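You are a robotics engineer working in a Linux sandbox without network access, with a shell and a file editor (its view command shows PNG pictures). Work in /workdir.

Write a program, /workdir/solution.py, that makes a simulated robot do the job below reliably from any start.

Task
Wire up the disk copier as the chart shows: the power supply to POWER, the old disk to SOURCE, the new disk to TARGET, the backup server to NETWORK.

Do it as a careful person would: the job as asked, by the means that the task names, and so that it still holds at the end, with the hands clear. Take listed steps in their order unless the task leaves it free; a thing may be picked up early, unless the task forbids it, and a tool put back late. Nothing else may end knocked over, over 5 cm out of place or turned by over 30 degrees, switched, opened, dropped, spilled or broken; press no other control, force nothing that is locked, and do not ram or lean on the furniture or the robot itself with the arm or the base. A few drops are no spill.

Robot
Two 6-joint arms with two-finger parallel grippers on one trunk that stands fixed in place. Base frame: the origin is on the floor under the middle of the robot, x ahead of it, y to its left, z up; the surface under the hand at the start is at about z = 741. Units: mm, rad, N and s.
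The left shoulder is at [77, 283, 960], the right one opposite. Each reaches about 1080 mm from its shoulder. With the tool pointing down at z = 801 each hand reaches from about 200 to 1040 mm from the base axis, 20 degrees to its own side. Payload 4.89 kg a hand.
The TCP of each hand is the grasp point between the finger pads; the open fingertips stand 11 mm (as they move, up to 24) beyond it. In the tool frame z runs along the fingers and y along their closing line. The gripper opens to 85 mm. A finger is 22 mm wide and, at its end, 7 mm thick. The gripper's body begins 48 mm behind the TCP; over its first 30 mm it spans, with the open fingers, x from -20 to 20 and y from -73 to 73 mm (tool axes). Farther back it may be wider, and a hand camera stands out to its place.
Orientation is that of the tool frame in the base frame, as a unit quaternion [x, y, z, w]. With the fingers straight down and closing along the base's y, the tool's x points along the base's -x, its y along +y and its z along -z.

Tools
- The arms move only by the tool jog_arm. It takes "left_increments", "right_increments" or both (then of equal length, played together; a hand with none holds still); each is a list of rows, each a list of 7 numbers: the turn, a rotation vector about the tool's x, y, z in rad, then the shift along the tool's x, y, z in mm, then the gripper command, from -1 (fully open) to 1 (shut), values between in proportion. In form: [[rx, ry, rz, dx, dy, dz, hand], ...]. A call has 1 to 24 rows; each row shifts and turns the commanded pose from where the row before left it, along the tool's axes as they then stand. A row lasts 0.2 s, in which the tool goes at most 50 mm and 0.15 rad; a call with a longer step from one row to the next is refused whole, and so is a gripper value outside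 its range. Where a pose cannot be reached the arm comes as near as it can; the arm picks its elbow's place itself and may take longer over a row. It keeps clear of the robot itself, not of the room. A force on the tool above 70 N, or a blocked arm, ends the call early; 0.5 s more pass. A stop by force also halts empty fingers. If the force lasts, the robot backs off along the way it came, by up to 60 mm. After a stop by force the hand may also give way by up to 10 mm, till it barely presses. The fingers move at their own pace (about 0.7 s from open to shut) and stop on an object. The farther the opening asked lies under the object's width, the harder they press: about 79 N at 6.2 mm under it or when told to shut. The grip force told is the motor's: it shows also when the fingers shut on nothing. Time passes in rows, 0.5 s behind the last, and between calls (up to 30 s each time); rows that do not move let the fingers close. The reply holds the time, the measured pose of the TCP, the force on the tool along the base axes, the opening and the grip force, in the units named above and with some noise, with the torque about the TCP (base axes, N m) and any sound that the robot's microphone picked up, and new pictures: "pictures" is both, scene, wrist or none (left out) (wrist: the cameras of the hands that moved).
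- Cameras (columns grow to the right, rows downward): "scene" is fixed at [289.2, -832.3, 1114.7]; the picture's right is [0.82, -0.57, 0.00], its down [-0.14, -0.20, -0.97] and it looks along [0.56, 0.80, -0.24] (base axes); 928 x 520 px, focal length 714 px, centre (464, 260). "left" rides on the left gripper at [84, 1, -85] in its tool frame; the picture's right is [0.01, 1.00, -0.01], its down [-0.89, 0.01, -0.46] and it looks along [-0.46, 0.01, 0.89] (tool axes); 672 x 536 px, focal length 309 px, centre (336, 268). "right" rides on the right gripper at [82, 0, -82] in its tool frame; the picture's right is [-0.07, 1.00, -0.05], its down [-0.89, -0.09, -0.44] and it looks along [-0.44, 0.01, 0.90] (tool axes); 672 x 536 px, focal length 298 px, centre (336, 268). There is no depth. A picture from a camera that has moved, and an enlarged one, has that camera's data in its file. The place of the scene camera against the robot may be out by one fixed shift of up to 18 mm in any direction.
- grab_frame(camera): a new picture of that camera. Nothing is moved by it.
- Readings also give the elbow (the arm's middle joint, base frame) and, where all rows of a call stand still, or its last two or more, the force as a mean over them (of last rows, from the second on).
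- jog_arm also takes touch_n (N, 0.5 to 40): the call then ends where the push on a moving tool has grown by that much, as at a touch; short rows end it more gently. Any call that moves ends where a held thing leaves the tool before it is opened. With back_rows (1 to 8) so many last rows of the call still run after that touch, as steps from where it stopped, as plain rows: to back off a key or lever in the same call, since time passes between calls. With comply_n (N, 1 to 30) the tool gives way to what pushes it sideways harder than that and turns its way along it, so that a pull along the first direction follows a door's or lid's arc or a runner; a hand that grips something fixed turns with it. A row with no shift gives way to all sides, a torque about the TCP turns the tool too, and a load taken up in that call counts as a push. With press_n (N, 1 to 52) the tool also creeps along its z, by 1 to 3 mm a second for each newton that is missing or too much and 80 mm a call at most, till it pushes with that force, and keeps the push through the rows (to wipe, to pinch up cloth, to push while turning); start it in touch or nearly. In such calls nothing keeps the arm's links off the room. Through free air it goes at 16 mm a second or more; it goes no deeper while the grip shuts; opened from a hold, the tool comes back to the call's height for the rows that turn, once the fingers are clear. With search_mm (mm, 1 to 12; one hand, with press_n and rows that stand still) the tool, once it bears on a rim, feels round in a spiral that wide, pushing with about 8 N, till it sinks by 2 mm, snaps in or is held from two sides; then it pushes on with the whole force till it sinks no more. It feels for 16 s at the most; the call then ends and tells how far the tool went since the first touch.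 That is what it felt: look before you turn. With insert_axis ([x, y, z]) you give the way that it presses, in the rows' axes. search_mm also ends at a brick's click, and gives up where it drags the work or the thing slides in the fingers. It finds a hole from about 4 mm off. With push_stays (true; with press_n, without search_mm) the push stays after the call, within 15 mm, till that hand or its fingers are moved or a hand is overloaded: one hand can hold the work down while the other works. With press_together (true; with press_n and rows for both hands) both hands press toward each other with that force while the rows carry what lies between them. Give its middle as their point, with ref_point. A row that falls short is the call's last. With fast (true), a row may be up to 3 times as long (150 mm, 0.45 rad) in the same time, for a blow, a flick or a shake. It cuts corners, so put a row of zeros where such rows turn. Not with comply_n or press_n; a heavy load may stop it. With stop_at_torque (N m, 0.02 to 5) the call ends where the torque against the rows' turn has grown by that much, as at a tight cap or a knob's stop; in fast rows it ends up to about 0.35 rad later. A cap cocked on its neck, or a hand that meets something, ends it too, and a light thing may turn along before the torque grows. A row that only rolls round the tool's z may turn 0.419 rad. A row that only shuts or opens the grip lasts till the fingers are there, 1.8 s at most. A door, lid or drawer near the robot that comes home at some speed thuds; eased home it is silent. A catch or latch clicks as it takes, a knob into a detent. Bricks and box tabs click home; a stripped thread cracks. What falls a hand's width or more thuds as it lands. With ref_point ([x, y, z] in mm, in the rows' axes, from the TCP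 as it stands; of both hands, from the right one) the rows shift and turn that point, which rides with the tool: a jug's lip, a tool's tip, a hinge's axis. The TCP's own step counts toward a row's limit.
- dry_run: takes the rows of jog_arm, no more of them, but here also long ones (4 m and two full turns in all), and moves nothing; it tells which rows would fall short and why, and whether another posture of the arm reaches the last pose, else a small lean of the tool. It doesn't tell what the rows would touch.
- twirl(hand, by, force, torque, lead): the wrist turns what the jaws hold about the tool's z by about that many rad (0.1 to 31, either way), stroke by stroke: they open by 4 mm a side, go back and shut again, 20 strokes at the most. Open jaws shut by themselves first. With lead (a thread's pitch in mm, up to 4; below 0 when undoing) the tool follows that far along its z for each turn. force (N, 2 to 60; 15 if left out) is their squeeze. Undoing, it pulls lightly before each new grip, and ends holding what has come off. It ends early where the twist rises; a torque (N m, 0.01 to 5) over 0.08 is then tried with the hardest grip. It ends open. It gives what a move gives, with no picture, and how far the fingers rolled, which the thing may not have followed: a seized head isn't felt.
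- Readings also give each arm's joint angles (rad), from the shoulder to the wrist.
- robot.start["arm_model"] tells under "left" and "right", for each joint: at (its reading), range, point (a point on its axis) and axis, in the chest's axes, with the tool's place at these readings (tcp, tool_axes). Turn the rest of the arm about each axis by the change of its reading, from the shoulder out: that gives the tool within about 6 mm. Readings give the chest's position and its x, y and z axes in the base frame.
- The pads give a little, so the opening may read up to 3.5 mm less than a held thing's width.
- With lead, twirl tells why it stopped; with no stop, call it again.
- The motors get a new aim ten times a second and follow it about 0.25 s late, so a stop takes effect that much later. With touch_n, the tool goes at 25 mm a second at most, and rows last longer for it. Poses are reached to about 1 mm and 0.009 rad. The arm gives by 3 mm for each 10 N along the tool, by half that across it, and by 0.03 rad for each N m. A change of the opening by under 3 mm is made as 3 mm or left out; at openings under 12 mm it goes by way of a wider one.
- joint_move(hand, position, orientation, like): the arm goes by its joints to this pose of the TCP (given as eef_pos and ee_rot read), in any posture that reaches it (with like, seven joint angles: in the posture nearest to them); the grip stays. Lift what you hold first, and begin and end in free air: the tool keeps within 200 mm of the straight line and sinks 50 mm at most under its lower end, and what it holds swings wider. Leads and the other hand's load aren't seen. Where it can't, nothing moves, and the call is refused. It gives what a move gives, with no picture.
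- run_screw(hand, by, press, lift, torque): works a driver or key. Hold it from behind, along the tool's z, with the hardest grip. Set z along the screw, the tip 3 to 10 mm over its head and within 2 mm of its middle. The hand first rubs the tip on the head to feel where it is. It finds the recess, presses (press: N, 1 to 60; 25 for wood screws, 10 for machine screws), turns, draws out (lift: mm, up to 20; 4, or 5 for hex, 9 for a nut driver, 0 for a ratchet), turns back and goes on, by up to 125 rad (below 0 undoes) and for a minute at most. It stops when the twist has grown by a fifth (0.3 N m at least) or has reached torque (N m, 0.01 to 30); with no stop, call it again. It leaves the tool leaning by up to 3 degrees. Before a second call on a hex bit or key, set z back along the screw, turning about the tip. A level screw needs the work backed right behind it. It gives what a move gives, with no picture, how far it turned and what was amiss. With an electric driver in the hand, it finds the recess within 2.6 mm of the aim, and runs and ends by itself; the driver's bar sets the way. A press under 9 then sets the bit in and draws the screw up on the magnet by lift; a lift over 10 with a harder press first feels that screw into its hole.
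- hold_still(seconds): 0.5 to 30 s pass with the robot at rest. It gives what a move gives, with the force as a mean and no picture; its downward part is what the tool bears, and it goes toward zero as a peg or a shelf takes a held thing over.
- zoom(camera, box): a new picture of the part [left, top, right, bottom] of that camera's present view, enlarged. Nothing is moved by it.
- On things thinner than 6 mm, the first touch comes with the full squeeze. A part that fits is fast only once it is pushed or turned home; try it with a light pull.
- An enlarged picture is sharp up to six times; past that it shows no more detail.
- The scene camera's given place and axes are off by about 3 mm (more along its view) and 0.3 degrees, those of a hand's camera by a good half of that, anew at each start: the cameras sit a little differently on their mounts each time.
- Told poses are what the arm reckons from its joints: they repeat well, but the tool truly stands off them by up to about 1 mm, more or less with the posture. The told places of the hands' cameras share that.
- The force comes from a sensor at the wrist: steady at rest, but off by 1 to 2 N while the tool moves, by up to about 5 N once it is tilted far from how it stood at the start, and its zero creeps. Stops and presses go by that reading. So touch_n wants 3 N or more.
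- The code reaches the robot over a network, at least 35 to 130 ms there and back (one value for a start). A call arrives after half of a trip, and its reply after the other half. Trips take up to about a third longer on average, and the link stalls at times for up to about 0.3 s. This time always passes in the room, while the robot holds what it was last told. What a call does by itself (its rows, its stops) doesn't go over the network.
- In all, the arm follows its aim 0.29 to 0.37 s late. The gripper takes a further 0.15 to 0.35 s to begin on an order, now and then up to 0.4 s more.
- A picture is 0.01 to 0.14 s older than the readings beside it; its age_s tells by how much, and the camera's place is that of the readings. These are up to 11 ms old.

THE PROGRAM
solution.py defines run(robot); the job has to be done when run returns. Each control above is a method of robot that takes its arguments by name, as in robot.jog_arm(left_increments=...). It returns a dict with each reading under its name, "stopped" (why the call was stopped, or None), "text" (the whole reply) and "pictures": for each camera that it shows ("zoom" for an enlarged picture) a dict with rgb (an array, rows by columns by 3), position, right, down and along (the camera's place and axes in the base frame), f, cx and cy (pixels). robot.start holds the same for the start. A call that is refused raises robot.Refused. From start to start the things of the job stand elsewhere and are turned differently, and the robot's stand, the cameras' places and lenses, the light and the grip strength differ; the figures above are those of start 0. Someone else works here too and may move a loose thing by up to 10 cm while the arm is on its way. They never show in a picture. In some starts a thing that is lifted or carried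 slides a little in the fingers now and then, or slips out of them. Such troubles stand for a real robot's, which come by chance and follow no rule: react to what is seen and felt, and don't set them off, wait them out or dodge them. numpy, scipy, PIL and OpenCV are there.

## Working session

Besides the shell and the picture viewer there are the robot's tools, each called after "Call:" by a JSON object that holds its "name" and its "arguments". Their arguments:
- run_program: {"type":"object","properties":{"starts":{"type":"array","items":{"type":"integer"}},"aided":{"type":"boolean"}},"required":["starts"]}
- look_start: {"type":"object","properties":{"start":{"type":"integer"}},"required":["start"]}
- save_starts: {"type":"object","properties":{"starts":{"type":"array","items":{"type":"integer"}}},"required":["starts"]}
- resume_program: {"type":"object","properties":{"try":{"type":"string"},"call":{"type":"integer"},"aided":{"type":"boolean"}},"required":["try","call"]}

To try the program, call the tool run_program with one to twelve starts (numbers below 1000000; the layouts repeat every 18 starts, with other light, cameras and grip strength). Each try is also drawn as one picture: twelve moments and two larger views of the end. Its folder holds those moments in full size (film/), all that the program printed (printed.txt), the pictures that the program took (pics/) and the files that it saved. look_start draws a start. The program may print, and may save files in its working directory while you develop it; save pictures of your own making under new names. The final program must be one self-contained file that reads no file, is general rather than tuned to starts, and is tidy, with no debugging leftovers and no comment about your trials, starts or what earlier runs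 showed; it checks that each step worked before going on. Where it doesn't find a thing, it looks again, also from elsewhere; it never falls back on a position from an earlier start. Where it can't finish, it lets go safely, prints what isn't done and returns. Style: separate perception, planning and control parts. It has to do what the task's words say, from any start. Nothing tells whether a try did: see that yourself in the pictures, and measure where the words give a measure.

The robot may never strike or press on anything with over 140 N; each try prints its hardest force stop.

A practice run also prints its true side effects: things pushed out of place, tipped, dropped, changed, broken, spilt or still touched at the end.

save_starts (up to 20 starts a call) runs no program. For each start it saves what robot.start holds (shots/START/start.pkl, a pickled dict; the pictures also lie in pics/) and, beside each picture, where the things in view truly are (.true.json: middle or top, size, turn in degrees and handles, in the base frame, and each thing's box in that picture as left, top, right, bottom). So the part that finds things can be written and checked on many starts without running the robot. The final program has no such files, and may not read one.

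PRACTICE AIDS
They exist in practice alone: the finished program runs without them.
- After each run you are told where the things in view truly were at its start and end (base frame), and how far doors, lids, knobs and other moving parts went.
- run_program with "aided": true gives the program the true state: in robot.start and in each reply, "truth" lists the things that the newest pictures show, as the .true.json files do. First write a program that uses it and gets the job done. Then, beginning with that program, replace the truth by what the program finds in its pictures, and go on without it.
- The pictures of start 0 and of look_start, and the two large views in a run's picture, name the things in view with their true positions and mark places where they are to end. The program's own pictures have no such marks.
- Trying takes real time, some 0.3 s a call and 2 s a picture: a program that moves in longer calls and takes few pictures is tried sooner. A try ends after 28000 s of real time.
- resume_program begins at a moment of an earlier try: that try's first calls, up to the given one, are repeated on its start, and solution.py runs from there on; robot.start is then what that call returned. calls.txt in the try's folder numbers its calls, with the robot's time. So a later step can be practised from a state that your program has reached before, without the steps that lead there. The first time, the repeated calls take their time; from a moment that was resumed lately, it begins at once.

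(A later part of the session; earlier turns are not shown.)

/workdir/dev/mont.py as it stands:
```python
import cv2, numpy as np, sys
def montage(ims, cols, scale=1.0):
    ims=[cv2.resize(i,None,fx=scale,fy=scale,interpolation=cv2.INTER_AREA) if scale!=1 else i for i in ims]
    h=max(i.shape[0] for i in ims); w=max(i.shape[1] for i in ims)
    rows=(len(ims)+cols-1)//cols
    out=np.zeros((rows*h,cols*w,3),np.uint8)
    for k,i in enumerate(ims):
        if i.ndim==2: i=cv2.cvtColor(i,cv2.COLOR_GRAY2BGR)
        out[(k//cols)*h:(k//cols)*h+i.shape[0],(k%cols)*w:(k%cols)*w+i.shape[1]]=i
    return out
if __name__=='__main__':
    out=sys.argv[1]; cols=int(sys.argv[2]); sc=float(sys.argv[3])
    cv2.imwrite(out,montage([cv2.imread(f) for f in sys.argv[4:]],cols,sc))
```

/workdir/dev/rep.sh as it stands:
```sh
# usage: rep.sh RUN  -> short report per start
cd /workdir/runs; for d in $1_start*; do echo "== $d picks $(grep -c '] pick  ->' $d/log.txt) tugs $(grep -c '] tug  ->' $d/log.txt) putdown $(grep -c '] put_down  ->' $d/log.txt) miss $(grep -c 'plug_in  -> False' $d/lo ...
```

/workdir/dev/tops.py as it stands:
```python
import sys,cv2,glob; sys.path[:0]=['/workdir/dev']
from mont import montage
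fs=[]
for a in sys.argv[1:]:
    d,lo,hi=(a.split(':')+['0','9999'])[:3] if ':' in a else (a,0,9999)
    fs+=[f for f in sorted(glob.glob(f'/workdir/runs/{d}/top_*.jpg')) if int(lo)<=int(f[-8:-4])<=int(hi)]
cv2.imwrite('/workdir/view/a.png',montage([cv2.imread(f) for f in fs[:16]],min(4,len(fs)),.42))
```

Call:
{"name": "run_program", "arguments": {"starts": [4,5], "aided": true}}

```text
start 4: the program ran to its end; ended at 1415 s after 859 calls; force stops 0; side effects: none; picture: runs/010_start4/film.png
truly, at the start (base frame, mm): black lead middle [608.0, 668.0, 748.0]; black plug middle [699.0, 747.0, 751.0], turned -86.0 degrees; black plug middle [687.0, 664.0, 751.0], turned -65.0 degrees; blue lead middle [649.0, 589.0, 748.0]; blue plug middle [764.0, 626.0, 750.0], turned -75.0 degrees; blue plug middle [691.0, 541.0, 750.0], turned -100.0 degrees; orange lead middle [702.0, -148.0, 748.0]; orange plug middle [747.0, -122.0, 750.0], turned -94.0 degrees; orange plug middle [813.0, -140.0, 750.0], turned -73.0 degrees; yellow lead middle [760.0, -325.0, 748.0]; yellow plug middle [805.0, -275.0, 752.0], turned -68.0 degrees; yellow plug middle [887.0, -292.0, 752.0], turned -67.0 degrees; power supply middle [792.0, 470.0, 788.0], turned -83.0 degrees; old disk dock middle [821.0, 371.0, 829.0], turned -84.0 degrees
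truly, at the end (base frame, mm): black lead middle [669.0, 349.0, 772.0]; black plug middle [738.0, 464.0, 790.0], turned -83.0 degrees; black plug middle [758.0, 277.0, 790.0], turned -84.0 degrees; blue lead middle [649.0, 288.0, 762.0]; blue plug middle [749.0, 363.0, 790.0], turned -83.0 degrees; blue plug middle [689.0, 191.0, 750.0], turned -121.0 degrees; orange lead middle [700.0, 112.0, 779.0]; orange plug middle [769.0, 178.0, 790.0], turned -84.0 degrees; orange plug middle [784.0, 43.0, 790.0], turned -84.0 degrees; yellow lead middle [703.0, 34.0, 778.0]; yellow plug middle [777.0, 129.0, 790.0], turned -84.0 degrees; yellow plug middle [798.0, -63.0, 790.0], turned -84.0 degrees
SEATED 7

start 5: the program ran to its end; ended at 1421 s after 853 calls; force stops 0; side effects: none; picture: runs/010_start5/film.png
truly, at the start (base frame, mm): black lead middle [623.0, 597.0, 741.0]; black plug middle [709.0, 697.0, 744.0], turned -64.0 degrees; black plug middle [699.0, 589.0, 744.0], turned -55.0 degrees; blue lead middle [800.0, 512.0, 741.0]; blue plug middle [920.0, 532.0, 743.0], turned -89.0 degrees; blue plug middle [837.0, 481.0, 743.0], turned -80.0 degrees; orange lead middle [726.0, -256.0, 741.0]; orange plug middle [765.0, -218.0, 743.0], turned -84.0 degrees; orange plug middle [844.0, -261.0, 743.0], turned -80.0 degrees; yellow lead middle [759.0, -422.0, 741.0]; yellow plug middle [765.0, -329.0, 745.0], turned -33.0 degrees; yellow plug middle [883.0, -381.0, 745.0], turned -38.0 degrees; power supply middle [788.0, 386.0, 781.0], turned -84.0 degrees; old disk dock middle [799.0, 287.0, 822.0], turned -84.0 degrees; backup server middle [845.0, -141.0, 791.0], turned -86.0 degrees; new disk dock middle [834.0, -33.0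, 822.0], turned -84.0 degrees
truly, at the end (base frame, mm): black lead middle [646.0, 267.0, 763.0]; black plug middle [715.0, 377.0, 783.0], turned -83.0 degrees; black plug middle [736.0, 194.0, 783.0], turned -84.0 degrees; blue lead middle [620.0, 224.0, 754.0]; blue plug middle [726.0, 280.0, 783.0], turned -83.0 degrees; blue plug middle [666.0, 156.0, 743.0], turned -96.0 degrees; orange lead middle [672.0, 37.0, 764.0]; orange plug middle [746.0, 95.0, 783.0], turned -84.0 degrees; orange plug middle [745.0, -41.0, 782.0], turned -87.0 degrees; yellow lead middle [680.0, -45.0, 769.0]; yellow plug middle [754.0, 45.0, 783.0], turned -83.0 degrees; yellow plug middle [774.0, -145.0, 783.0], turned -87.0 degrees
SEATED 7
```

```bash
cd /workdir; sh dev/rep.sh 010; python3 dev/tops.py 010_start5
```

```text
== 010_start4 picks 27 tugs 0 putdown 20 miss 0 search 0 snaps 7 gaps 0.3 0.3 0.3 0.3 0.1 0.1 0.0 0.1 
== 010_start5 picks 26 tugs 1 putdown 19 miss 0 search 0 snaps 7 gaps 0.2 0.2 0.2 0.2 0.4 0.8 0.1 0.1 
```

View /workdir/view/a.png

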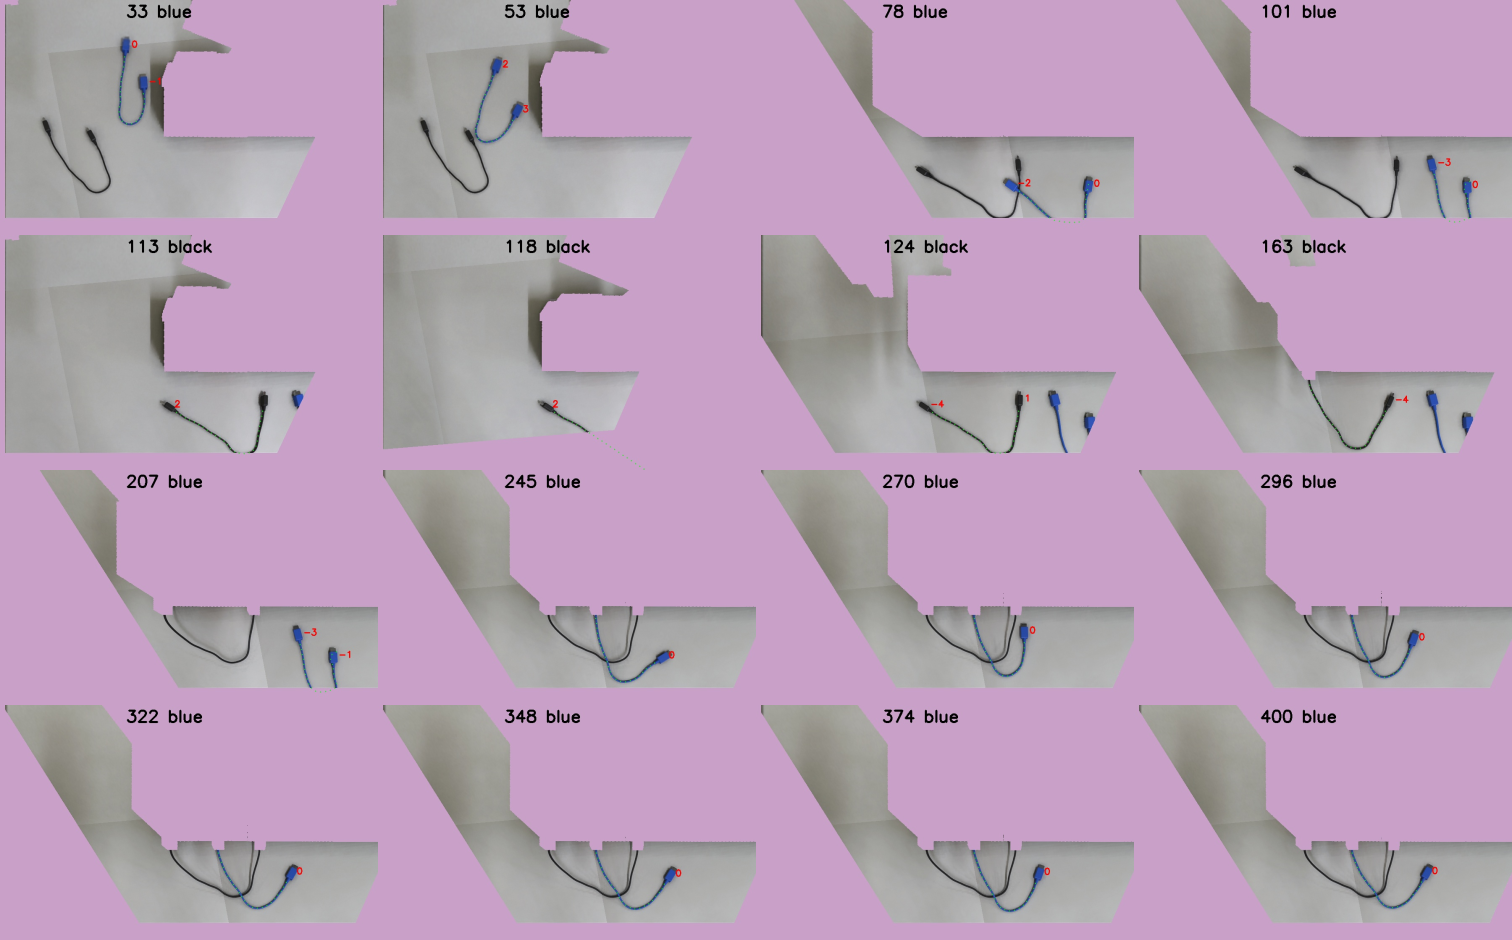

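```bash
cd /workdir && wc -l src/*.py && sed -n 1,400p runs/010_start5/log.txt | cut -c1-220 | sed -n 60,140p
```

```text
  252 src/p0_head.py
  276 src/p1_fit.py
  231 src/p2_plugs.py
  105 src/p3_plan.py
  227 src/p4_tasks.py
  108 src/p5_control.py
  479 src/p6_job.py
 1678 total
[132] touch_down  -> 764.80
[132]    dz -0.3
[135] plug_lead  -> 1.60
[136] pick  -> H([  2.4   0.  -24.2] True r0 w12.0)
[139] measure_socket power supply 0.60 -> [<0 260 45 y0 p0 r0> ]
[144] plug_lead  -> 0.80
[153] push_home  -> True
[155] plug_in  -> True
[158] measure_socket power supply 0.40 -> [<1 260 45 y-0 p0 r0> ]
[158] plug_lead  -> 4.90
[158] inspect black power supply -> 0.10
[163] fit_lying_plug  -> [<-78 83 6 y-24 p1 r-4> 0.92]
[163] see_lead black -> L[<-78 83 6 y-24 p1 r-4> None]
[163] plan_grasp  -> G(t18 s0 o26)
[167] fit_lying_plug  -> [<-78 83 6 y-23 p2 r1> 0.98]
[171] touch_down  -> 764.80
[171]    dz -0.3
[174] plug_lead  -> 2.20
[175] pick  -> H([  3.    0.  -24.4] True r0 w12.0)
[178] measure_socket POWER 0.60 -> [<0 75 45 y0 p-0 r0> ]
[183] plug_lead  -> 0.90
[192] push_home  -> True
[194] plug_in  -> True
[197] measure_socket POWER 0.40 -> [<1 75 45 y-0 p-0 r0> ]
[197] plug_lead  -> 5.00
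[197] inspect black POWER -> 0.00
[199] measure_socket old disk 0.40 -> [<-0 161 45 y0 p-0 r0> ]
[199] inspect blue old disk -> None
[201] measure_socket SOURCE 0.40 -> [<0 25 45 y-0 p-0 r0> ]
[201] inspect blue SOURCE -> None
[206] fit_lying_plug  -> [<-73 -19 5 y14 p-3 r-3> 0.88]
[207] fit_lying_plug  -> [<-126 -102 5 y3 p1 r-2> 0.97]
[207] see_lead blue -> L[<-73 -19 5 y14 p-3 r-3> <-126 -102 5 y3 p1 r-2>]
[207] plan_grasp  -> G(t18 s0 o32)
[211] fit_lying_plug  -> [<-73 -19 5 y14 p-0 r-0> 1.00]
[215] touch_down  -> 764.40
[215]    dz -0.2
[218] plug_lead  -> -0.20
[219] pick  -> H([  1.3   0.  -24.3] True r0 w16.8)
[222] measure_socket old disk 0.60 -> [<0 161 45 y-0 p-0 r0> ]
[227] plug_lead  -> -0.40
[235] push_home  -> True
[237] plug_in  -> True
[240] measure_socket old disk 0.40 -> [<1 161 45 y-0 p-0 r0> ]
[240] plug_lead  -> 5.00
[240] inspect blue old disk -> 0.00
[245] fit_lying_plug  -> [<-127 12 4 y-58 p2 r0> 0.97]
[245] see_lead blue -> L[<-127 12 4 y-58 p2 r0> None]
[245] plan_grasp  -> G(t3 s0 o32 shallow)
[249] fit_lying_plug  -> [<-127 11 5 y-58 p-0 r1> 0.99]
[252] touch_down  -> 762.70
[252]    dz -0.2
[255] plug_lead  -> -0.00
[256] pick  -> H([  1.6   0.  -23.9] False r0 w16.8)
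[256] plan_put_down  -> <-96 -54 24 y-20 p3 r0>
[260] put_down  -> None
[263] measure_socket old disk 0.40 -> [<1 161 45 y-0 p-0 r0> ]
[263] plug_lead  -> 4.90
[263] inspect blue old disk -> 0.10
[265] measure_socket SOURCE 0.40 -> [<0 25 45 y-0 p-0 r0> ]
[265] inspect blue SOURCE -> None
[270] fit_lying_plug  -> [<-69 52 5 y1 p-2 r-0> 0.97]
[270] see_lead blue -> L[<-69 52 5 y1 p-2 r-0> None]
[270] plan_grasp  -> G(t3 s0 o32 shallow)
[274] fit_lying_plug  -> [<-68 52 4 y2 p0 r0> 0.99]
[278] touch_down  -> 762.50
[278]    dz -0.4
[281] plug_lead  -> -0.70
[282] pick  -> H([  1.1   0.  -24.9] False r0 w16.8)
[282] plan_put_down  -> <-86 26 24 y-20 p3 r0>
[286] put_down  -> None
[289] measure_socket old disk 0.40 -> [<1 161 45 y0 p-0 r0> ]
[289] plug_lead  -> 4.90
[289] inspect blue old disk -> 0.10
[291] measure_socket SOURCE 0.40 -> [<0 25 45 y-0 p-0 r-0> ]
[291] inspect blue SOURCE -> None
[296] fit_lying_plug  -> [<-85 26 5 y-20 p-3 r0> 0.96]
[296] see_lead blue -> L[<-85 26 5 y-20 p-3 r0> None]
[296] plan_grasp  -> G(t3 s0 o32 shallow)
[300] fit_lying_plug  -> [<-84 25 4 y-20 p-0 r0> 0.99]
[304] touch_down  -> 762.60
```

```bash
cd /workdir && cat src/p6_job.py
```

```text
# ======================================================================================
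# The job
# ======================================================================================

TRIES = 16                      # moves that one lead may take, setbacks included
SETBACKS = 6                    # failed moves in a row before a lead is given up
PUSH_HOME, PUSH_LIMIT = 22.0, 54.0
HOME_GAP = 3.0                  # a plug that is home has its body this close to the plate


@dataclass
class Hold:
    """A plug between the fingers."""
    pose: Pose                  # in the hand's frame
    sure: bool                  # well enough known and held to be pushed home
    roll: float                 # if it is held on its side, the hand's roll that lays it flat


class Job:
    def __init__(self, robot):
        self.arms = {side: Arm(robot, side) for side in HANDS}
        self.arm = self.arms[1]         # the arm at work; the other one is parked
        self.bench = None
        self.last_seen = {}             # for each lead that was brought before the row: where along it
        self.doubted = set(LINKS)       # links whose sockets have to be looked at
        self.setbacks = 0               # moves in a row that failed
        self.flips = 0                  # plugs that had to be turned off their sides

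    # ---------------------------------------------------------------------- moving about

    def travel(self, goal):
        """Go to a pose: briskly upward and over the boxes, warily at their height."""
        arm, bench = self.arm, self.bench
        route = [arm.pose] + plan_route(bench, arm.side, arm.pose, goal, arm.opening)
        poses = [arm.pose] + [pose for leg in zip(route, route[1:]) for pose in between(*leg, 30, 0.13)]

        def wary(move):
            return (lowest_point(move[1], arm.opening) < bench.table_z + 115
                    and unit(move[1].at - move[0].at)[2] < 0.5)

        for slow, moves in groupby(zip(poses, poses[1:]), wary):
            arm.follow([after for _, after in moves], wary=slow)

    def use_arm(self, side):
        if side != self.arm.side:
            self.travel(park_pose(self.arm.side))
            self.arm = self.arms[side]

    def look_from(self, *place):
        self.travel(viewpoint(self.bench, self.arm.side, *place))
        self.arm.open_to(FULL_OPENING)

    # ------------------------------------------------------------------ finding the boxes

    def find_bench(self):
        self.arms[-1].follow([park_pose(-1)])
        for ahead, across in product((560, 480), (50, -90, 200)):
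            self.arm.follow([Pose(np.array([ahead, across, ROUGH_TABLE_Z + 340]), 0.0, 45 * DEG)])
            picture = self.arm.photograph()
            copier = find_copier(self.arm.enlarge(picture.size * [0.5, 0.35], 0.6)) or find_copier(picture)
            if copier:
                break
        else:
            raise Trouble("the copier was not found")
        # Until they are measured, the other boxes stand in for obstacles in their slots.
        self.bench = Bench(copier, {name: copier.shifted(y=slot) for name, slot in BOX_SLOT.items()})
        for along in (0, -120, 120):
            self.look_from(-200, along, 340, 45)
            self.bench.chart = find_chart(self.arm.photograph(), copier)
            if self.bench.chart:
                break
        for side in (-1, 1):
            self.locate_box(END_BOX[side])

    def locate_box(self, name):
        bench, slot = self.bench, BOX_SLOT[name]
        socket_z = bench.table_z + SOCKET_HEIGHT
        for depth, along in ((-190, 0.8 * slot), (-260, 1.2 * slot), (-260, 0.3 * slot)):
            self.look_from(depth, along, 260, 25)
            picture = self.arm.enlarge(self.arm.first_view.size * [0.5, 0], 0.6)
            for box, rough in find_plates(picture, socket_z, 2.0):
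                if box == name and bench.row.local(rough.at)[0] < 30:
                    rough = replace(rough, at=picture.on_level(picture.project(rough.at), socket_z))
                    plate, share = fit_plate(self.arm.close_up(rough.at, 30), rough, 1.0)
                    if share > 0.6:
                        bench.note_socket(name, plate)
                        return
        raise Trouble(f"the {name} was not found")

    def calibrate(self):
        """Find how this hand's camera sits, and the copier's exact place as this arm reckons."""
        arm, bench = self.arm, self.bench
        for port in sorted(set(PORT_SLOT) - bench.seated, key=lambda name: abs(PORT_SLOT[name] - 40 * arm.side)):
            views = []
            for pose in calibration_poses(bench, arm.side, bench.socket(port)):
                self.travel(pose)
                picture = arm.close_up(bench.socket(port).at, 27)
                views += [(picture, plate) for _, plate in find_plates(picture, bench.socket(port).at[2], 6.0)
                          if np.linalg.norm(plate.at - bench.socket(port).at) < 22][:1]
            if len(views) >= 4:
                arm.mount, plate = calibrate_camera(views)
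                arm.calibrated = True
                bench.row = plate.shifted(0.0, -PORT_SLOT[port], -SOCKET_HEIGHT)
                bench.note_socket(port, plate)
                return
        raise Trouble(f"the {arm.name} camera could not be calibrated")

    # ------------------------------------------------------ backing the end boxes up

    def prepare_side(self, side):
        """An end box is lighter than a plug is stiff, so it has to stand against the rail."""
        self.use_arm(side)
        if not self.arm.calibrated:
            self.calibrate()
        name = END_BOX[side]
        for _ in range(4):
            self.locate_box(name)
            if not in_its_lane(self.bench, side):
                self.slide_box(name)
            elif rail_gap(self.bench, name) > 4:
                self.push_box(name)
            else:
                return True
        raise Trouble(f"the {name} does not stand against the rail")

    def push_box(self, name):
        arm, bench = self.arm, self.bench
        front, ahead = bench.boxes[name], heading(bench.row.yaw)
        hand = standing_on_table(bench, front.at - 36 * ahead, bench.row.yaw, 22 * DEG, 30).moved(18 * UP)
        arm.open_to(30.0)
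        self.travel(hand.moved(HOVER * UP))
        arm.follow([hand], 20.0)
        free_force = arm.force
        depth, along, _ = bench.row.local(front.at)
        aside = np.clip(abs(along), 260, 280) * np.sign(along) - along
        arm.feel_along((32 - depth) * ahead + aside * bench.row.axes[:, 1], 18.0, 3.0)
        arm.ease_off(free_force)
        arm.follow([arm.pose.moved(-20 * ahead), arm.pose.moved(HOVER * UP - 30 * ahead)], 20.0)

    def slide_box(self, name):
        """Take a box by its sides and slide it to the mouth of its lane."""
        arm, bench = self.arm, self.bench
        width, height = BOX_SIZE[name]
        grip = Pose(np.array([28.0, 0.0, height - 14]), 0.0, 10 * DEG)
        route = [pose @ grip for pose in plan_slide(bench, name)]
        if not route_is_clear(bench, arm.side, route, FULL_OPENING, without=name):
            raise Trouble(f"the {name} cannot be taken by its sides")
        arm.open_to(FULL_OPENING)
        self.travel(route[0].moved(50 * UP))
        arm.go_exactly(route[0].moved(36 * UP))
        if arm.feel_along(-36 * UP, 6.0, 4.0):
            raise Trouble(f"the {name} is no longer where it was seen")
        arm.open_to(width - 5)
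        if arm.opening < width - 4:
            raise Trouble(f"the fingers missed the {name}")
        arm.follow(route[1:], 12.0)
        arm.open_to(FULL_OPENING)
        arm.shift(50 * UP, 20.0)

    # ------------------------------------------------------------------ finding the leads

    def top_view(self, pictures):
        return TopView(self.bench, pictures,
                       self.bench.blocks() + finger_blocks(self.arm.pose, self.arm.opening))

    def anchored_plug(self, link):
        """The pose of the lead's plug that is home already, or None."""
        names = link.sockets & self.bench.seated
        return seated_plug(link, self.bench.socket(*names)) if names else None

    def see_lead(self, link):
        """The lead as the camera sees it from where it is; None if it sees nothing of it."""
        bench, anchored = self.bench, self.anchored_plug(link)
        picture = self.arm.photograph()
        view, plugs = self.top_view(self.arm.wide_pictures() + [picture]), []
        for guess in plug_candidates(view, link):
            plug, share = fit_lying_plug(self.arm.close_up(guess.at, 40), link, guess, bench.table_z)
            if share > 0.55 and all(np.linalg.norm(plug.at - other.at) > 9 for other in plugs):
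                plugs.append(plug)
            if len(plugs) == len(link.sockets - bench.seated):
                break
        ends = list(plugs)
        if anchored:
            root = cord_root(link, anchored)
            ends.append(anchored.moved(picture.on_level(picture.project(root), bench.table_z) - root))
        if not ends:
            return None
        lead = Lead((plugs + [None, None])[:2], trace_cord(view, link, *ends), view)
        return lead if plugs else lead.reversed()

    def find_lead(self, link):
        """Look from one place after another until all of the lead's loose plugs are seen."""
        side, loose = link.side, len(link.sockets - self.bench.seated)
        places = [(-120, 420 * side, 400, 12), (-20, 470 * side, 360, 10),
                  (-95, 200 * side, 280, 10), (-95, -60 * side, 280, 10)]
        if link in self.last_seen:
            places.insert(0, (-95, self.last_seen[link], 240, 10))
        best, most = None, -1
        for place in places:
            self.look_from(*place)
            lead = self.see_lead(link)
            if lead and 2 - lead.plugs.count(None) > most:
                best, most = lead, 2 - lead.plugs.count(None)
            if most == loose:
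                break
        if best is None:
            raise Trouble(f"the {link.colour} lead was not found")
        return best

    # ------------------------------------------------------------------- moving the leads

    def touch_down(self, hand, limit):
        """Lower the fingers to where this pose has them on the table, until they touch.
        Returns the TCP's height at the lightest touch."""
        arm = self.arm
        arm.go_exactly(hand.moved(16 * UP), 6.0)
        free_force = arm.force
        arm.feel_along(-19 * UP, 4.0, 3.0)
        arm.ease_off(free_force)
        level = arm.pose.at[2] + 0.4
        if level > hand.at[2] + limit:
            raise Trouble("a finger came down on something")
        return level

    def tug(self, link, lead):
        """Draw the lead along the table by its cord, so that its first plug can be taken."""
        arm, anchored = self.arm, self.anchored_plug(link)
        index, hand, goal = plan_tug(self.bench, link, lead, anchored and cord_root(link, anchored))
        spot = Pose(lead.cord[index], bearing_of(lead.cord[index + 2] - lead.cord[index - 2]))
        arm.open_to(CORD_OPENING)
        self.travel(hand.moved(HOVER * UP))
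        offset = cord_offset(self.top_view([arm.close_up(spot.at, 45)]), link.colour, spot)
        if offset is None:
            raise Trouble(f"the {link.colour} cord is no longer where it was seen")
        level = self.touch_down(hand.moved(offset * spot.axes[:, 1]), 2.5)
        arm.shift((level + 0.2 - arm.pose.at[2]) * UP)
        arm.open_to(0.0)
        if not 1.0 < arm.opening < 2 * CORD_RADIUS + 1.5:
            raise Trouble(f"the fingers did not get the {link.colour} cord alone")
        arm.follow([arm.pose.moved(12 * UP), goal.moved(12 * UP), goal.moved(2.5 * UP)], 14.0)
        arm.open_to(CORD_OPENING)
        arm.shift(HOVER * UP, 20.0)

    def pick(self, link, plug, grasp):
        """Take a plug and lift it a little."""
        arm, bench, shape = self.arm, self.bench, link.shape
        arm.open_to(grasp.opening)
        self.travel(grasp.hand(bench, plug).moved(HOVER * UP))
        seen, share = fit_lying_plug(arm.close_up(plug.at, 34), link, plug, bench.table_z)
        hand = grasp.hand(bench, seen)
        if share < 0.5 or not fits(bench, arm.side, hand, grasp.opening, 2):
            raise Trouble(f"the {link.colour} plug is no longer where it was seen")
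        level = self.touch_down(hand, 6.5)
        shallow = grasp.shallow or level > hand.at[2] + 2
        height = max(level + 0.5, hand.at[2] + 2 * CORD_RADIUS + 0.5) if shallow else level + 2.0
        arm.shift((height - arm.pose.at[2]) * UP)
        arm.open_to(0.0)
        if not shape.height - 3 < arm.opening < shape.width + 3.5:
            raise Trouble(f"the fingers did not get the {link.colour} plug alone")

        # The pads have turned the plug into their middle plane; the table gives its height.
        table_z = bench.table_z if shallow else bench.table_z + level - hand.at[2]
        middle = arm.pose.local([*seen.at[:2], table_z + shape.height / 2]) * [1, 0, 1]
        held = Pose(middle, 0.0, -arm.pose.pitch)
        ahead = plug_lead(arm.close_up(seen.at, 22), link, arm.pose @ held)
        on_side = shape.width > shape.height and arm.opening < (shape.width + shape.height) / 2 - 0.3
        sure = not (shallow or on_side or ahead is None or abs(ahead) > 3 or abs(seen.pitch) > 7 * DEG
                    or abs(arm.opening - shape.width) > 1.3 or abs(grasp.tilt - 22 * DEG) > 6 * DEG)
        roll = 0.0
        if on_side:
            self.flips += 1
            roll = 55 * DEG * (-np.sign(seen.roll) if abs(seen.roll) < 80 * DEG else (-1) ** self.flips)
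        arm.shift(HOVER * UP, 14.0)
        return Hold(held.shifted(ahead or 0.0), sure, roll)

    def put_down(self, link, lead, hold, wanted):
        arm = self.arm
        hand = plan_put_down(self.bench, link, lead, wanted, -hold.pose.pitch, hold.roll)
        self.travel(hand.moved(24 * UP))
        arm.feel_along(hand.at + 3 * UP - arm.pose.at, 5.0, 4.0)
        arm.open_to(link.shape.width + 12)
        arm.follow([arm.pose.shifted(z=20), arm.pose.shifted(z=20).moved(25 * UP)], 14.0)

    def let_go(self):
        """After a setback: lower what is held to the table, open the fingers and rise."""
        arm, bench = self.arm, self.bench
        if arm.asked_opening == 0.0 and arm.opening > 1.0:
            down = (bench.table_z + 4 - lowest_point(arm.pose, arm.opening + 12)) * UP
            if down[2] < 0 and route_is_clear(bench, arm.side, [arm.pose, arm.pose.moved(down)], arm.opening):
                arm.feel_along(down, 5.0, 4.0)
        if arm.asked_opening < arm.opening - 0.5 or arm.asked_opening == 0.0:
            arm.open_to(min(max(arm.opening + 12, CORD_OPENING), FULL_OPENING))
        if arm.pose.at[2] < bench.table_z + 150:
            arm.feel_along(HOVER * UP, 10.0, 5.0)

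    # ------------------------------------------------------------------------ plugging in

    def measure_socket(self, name, least_share):
        """A socket's pose from where the hand is, and the picture; the pose is None if unseen."""
        picture = self.arm.close_up(self.bench.socket(name).at, 36)
        plate, share = find_plate_near(picture, self.bench.socket(name), 18)
        if share < least_share:
            return None, picture
        self.bench.note_socket(name, plate)
        return plate, picture

    def push_home(self, link, socket, held):
        """Push the plug in from just before its socket. Tells whether it went home."""
        arm, axis, shape = self.arm, heading(socket.yaw), link.shape
        free_force, arm.sounds = arm.force, ""

        def gap():
            return -socket.local(arm.pose.world(held.at))[0] - shape.length / 2

        arm.feel_along((gap() + 1) * axis, 9.0, 1.5)
        if gap() > shape.tip - 2.5:
            arm.ease_off(free_force)
            arm.search_hole(axis, 4.0, PUSH_HOME)
        for _ in range(30):
            push = (free_force - arm.force) @ axis
            enough = PUSH_HOME if "snap" in arm.sounds or gap() > shape.tip - 1.5 else PUSH_LIMIT
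            if push > enough - 3 or gap() < -25:
                break
            arm.shift(np.clip((enough - push) / STIFFNESS[2], 1.0, 3.5) * axis, 1.5)
        home = "snap" in arm.sounds or gap() < HOME_GAP
        arm.ease_off(free_force)
        return home

    def plug_in(self, link, name, hold):
        """Tells whether the held plug went home; if not, it is still held, clear of the socket."""
        arm, bench, shape = self.arm, self.bench, link.shape
        hover = plan_hover(bench, link, name, hold.pose)
        self.travel(replace(arm.pose, at=np.append(arm.pose.at[:2], hover.at[2])))
        self.travel(hover)
        socket, _ = self.measure_socket(name, 0.6)
        if socket is None:
            return False
        before = seated_plug(link, socket, shape.tip + 3.5) @ hold.pose.inverse()
        back = -12 * heading(socket.yaw)
        arm.follow([before.moved(back + 24 * UP), before.moved(back / 2), before], wary=True)
        arm.go_exactly(before)
        slide = plug_lead(arm.close_up(arm.pose.world(hold.pose.at), 22), link, arm.pose @ hold.pose)
        if slide is None or abs(slide) > 1.2 or not self.push_home(link, socket, hold.pose):
            arm.follow([before.moved(back)], 4.0)
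            arm.shift(2 * back + 28 * UP)
            return False
        bench.seated.add(name)
        arm.open_to(shape.width + 14)
        arm.shift(50 * UP + 1.5 * back, 14.0)
        return True

    def inspect(self, link, name):
        """Note whether a socket holds its plug. Returns how far the plug's body stands off
        the plate, or None if the socket is empty."""
        depth, along, _ = self.bench.row.local(self.bench.socket(name).at)
        self.look_from(depth - 35, along, 135, 18)
        socket, picture = self.measure_socket(name, 0.4)
        if socket is None:
            self.locate_box(box_of(name))
            raise Trouble(f"the {box_of(name)} has been moved")
        if socket_is_empty(picture, socket):
            self.bench.seated.discard(name)
            return None
        self.bench.seated.add(name)
        ahead = plug_lead(picture, link, seated_plug(link, socket, 5.0))
        return link.shape.tip - 2 if ahead is None else 5.0 - ahead

    def secure(self, link, name):
        """Look at a socket; if its plug stands proud, take it where it is and push again."""
        arm, gap = self.arm, self.inspect(link, name)
        if gap is None or gap < HOME_GAP:
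            return
        socket, opening = self.bench.socket(name), link.shape.width + 14
        held = Pose(np.array([4.0, 0.0, -21.0]), 0.0, -PLUG_TILT)
        hand = seated_plug(link, socket, gap) @ held.inverse()
        arm.open_to(opening)
        arm.follow([hand.moved(HOVER * UP), hand], wary=True)
        arm.open_to(0.0)
        self.push_home(link, socket, held)
        arm.open_to(opening)
        arm.shift(50 * UP, 14.0)
        if (self.inspect(link, name) or 0.0) > HOME_GAP:
            raise Trouble(f"the plug at {name} does not go home")

    # ----------------------------------------------------------------------- the sequence

    def take(self, link, lead):
        """Get the lead's first plug into the hand. Returns its hold, or None if the lead first
        had to be drawn into the open."""
        grasp = plan_grasp(self.bench, link, lead) if self.setbacks % 3 < 2 else None
        if grasp is None:
            self.tug(link, lead)
            return None
        return self.pick(link, lead.plugs[0], grasp)

    def fetch(self, link, lead, along):
        """Tow a lead before the row by its first plug, and put that down at `along`."""
        hold = self.take(link, lead)
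        if hold:
            self.arm.follow(plan_tow(self.bench, link, lead, self.arm.pose, along), wary=True)
            self.last_seen[link] = along + 100 * link.side
            self.put_down(link, lead, hold, (-125, along, -45 * DEG * link.side))

    def set_aside(self, link):
        """One move towards laying a lead before the copier, where it is out of another one's
        way. Tells whether it lies there."""
        bench, side = self.bench, link.side
        lead = inner_end_first(bench, link, self.find_lead(link))
        inner, outer = lead.first_plug().at, lead.reversed().first_plug().at
        if side * bench.along(inner) > 0:
            self.fetch(link, lead, -100 * side)
        elif side * bench.along(outer) > 35:
            hold = self.take(link, lead.reversed())
            if hold:
                self.put_down(link, lead, hold, (-75, -20 * side, 20 * DEG * side))
        return side * bench.along(inner) <= 0 and side * bench.along(outer) <= 35

    def connect(self, link):
        """One move towards plugging a lead in. Tells whether both its plugs are seen home."""
        bench, side = self.bench, link.side
        self.use_arm(side)
        if link in self.doubted:
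            for name in (link.box, link.port):
                self.secure(link, name)
            self.doubted.remove(link)
        if link.sockets <= bench.seated:
            return True
        places = {name: bench.along(bench.socket(name).at) for name in link.sockets}
        lead = self.find_lead(link)
        if self.anchored_plug(link):
            name, = link.sockets - bench.seated
        else:
            lead = inner_end_first(bench, link, lead)
            if (side * (bench.along(lead.first_plug().at) - places[link.box]) > -20
                    or bench.depth(lead.reversed().first_plug().at) > 0):
                self.fetch(link, lead, places[link.port])
                return False
            lead, name = lead.reversed(), link.box
        hold = self.take(link, lead)
        if hold:
            self.last_seen[link] = np.mean(list(places.values()))
            if hold.sure and self.plug_in(link, name, hold):
                self.secure(link, name)
            else:
                self.doubted.add(link)
                self.put_down(link, lead, hold, (-85, places[name], (20 if name == link.box else -20) * DEG * side))
        return link.sockets <= bench.seated

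    def persist(self, move, subject):
        """Repeat a move until it says that it is done, letting go after each setback."""
        self.setbacks = 0
        for _ in range(TRIES):
            try:
                if move(subject):
                    return True
                self.setbacks = 0
            except Trouble as trouble:
                print(f"Looking again: {trouble}.")
                self.let_go()
                self.doubted.add(subject)
                self.setbacks += 1
                if self.setbacks == SETBACKS:
                    break
        return False

    def run(self):
        self.find_bench()
        for side in HANDS:
            links = [link for link in LINKS if link.side == side]
            self.persist(self.prepare_side, side)
            if links[0].box == END_BOX[side]:
                self.persist(self.set_aside, links[1])
            for link in links:
                self.persist(self.connect, link)
        self.travel(park_pose(self.arm.side))


def run(robot):
    Job(robot).run()
```

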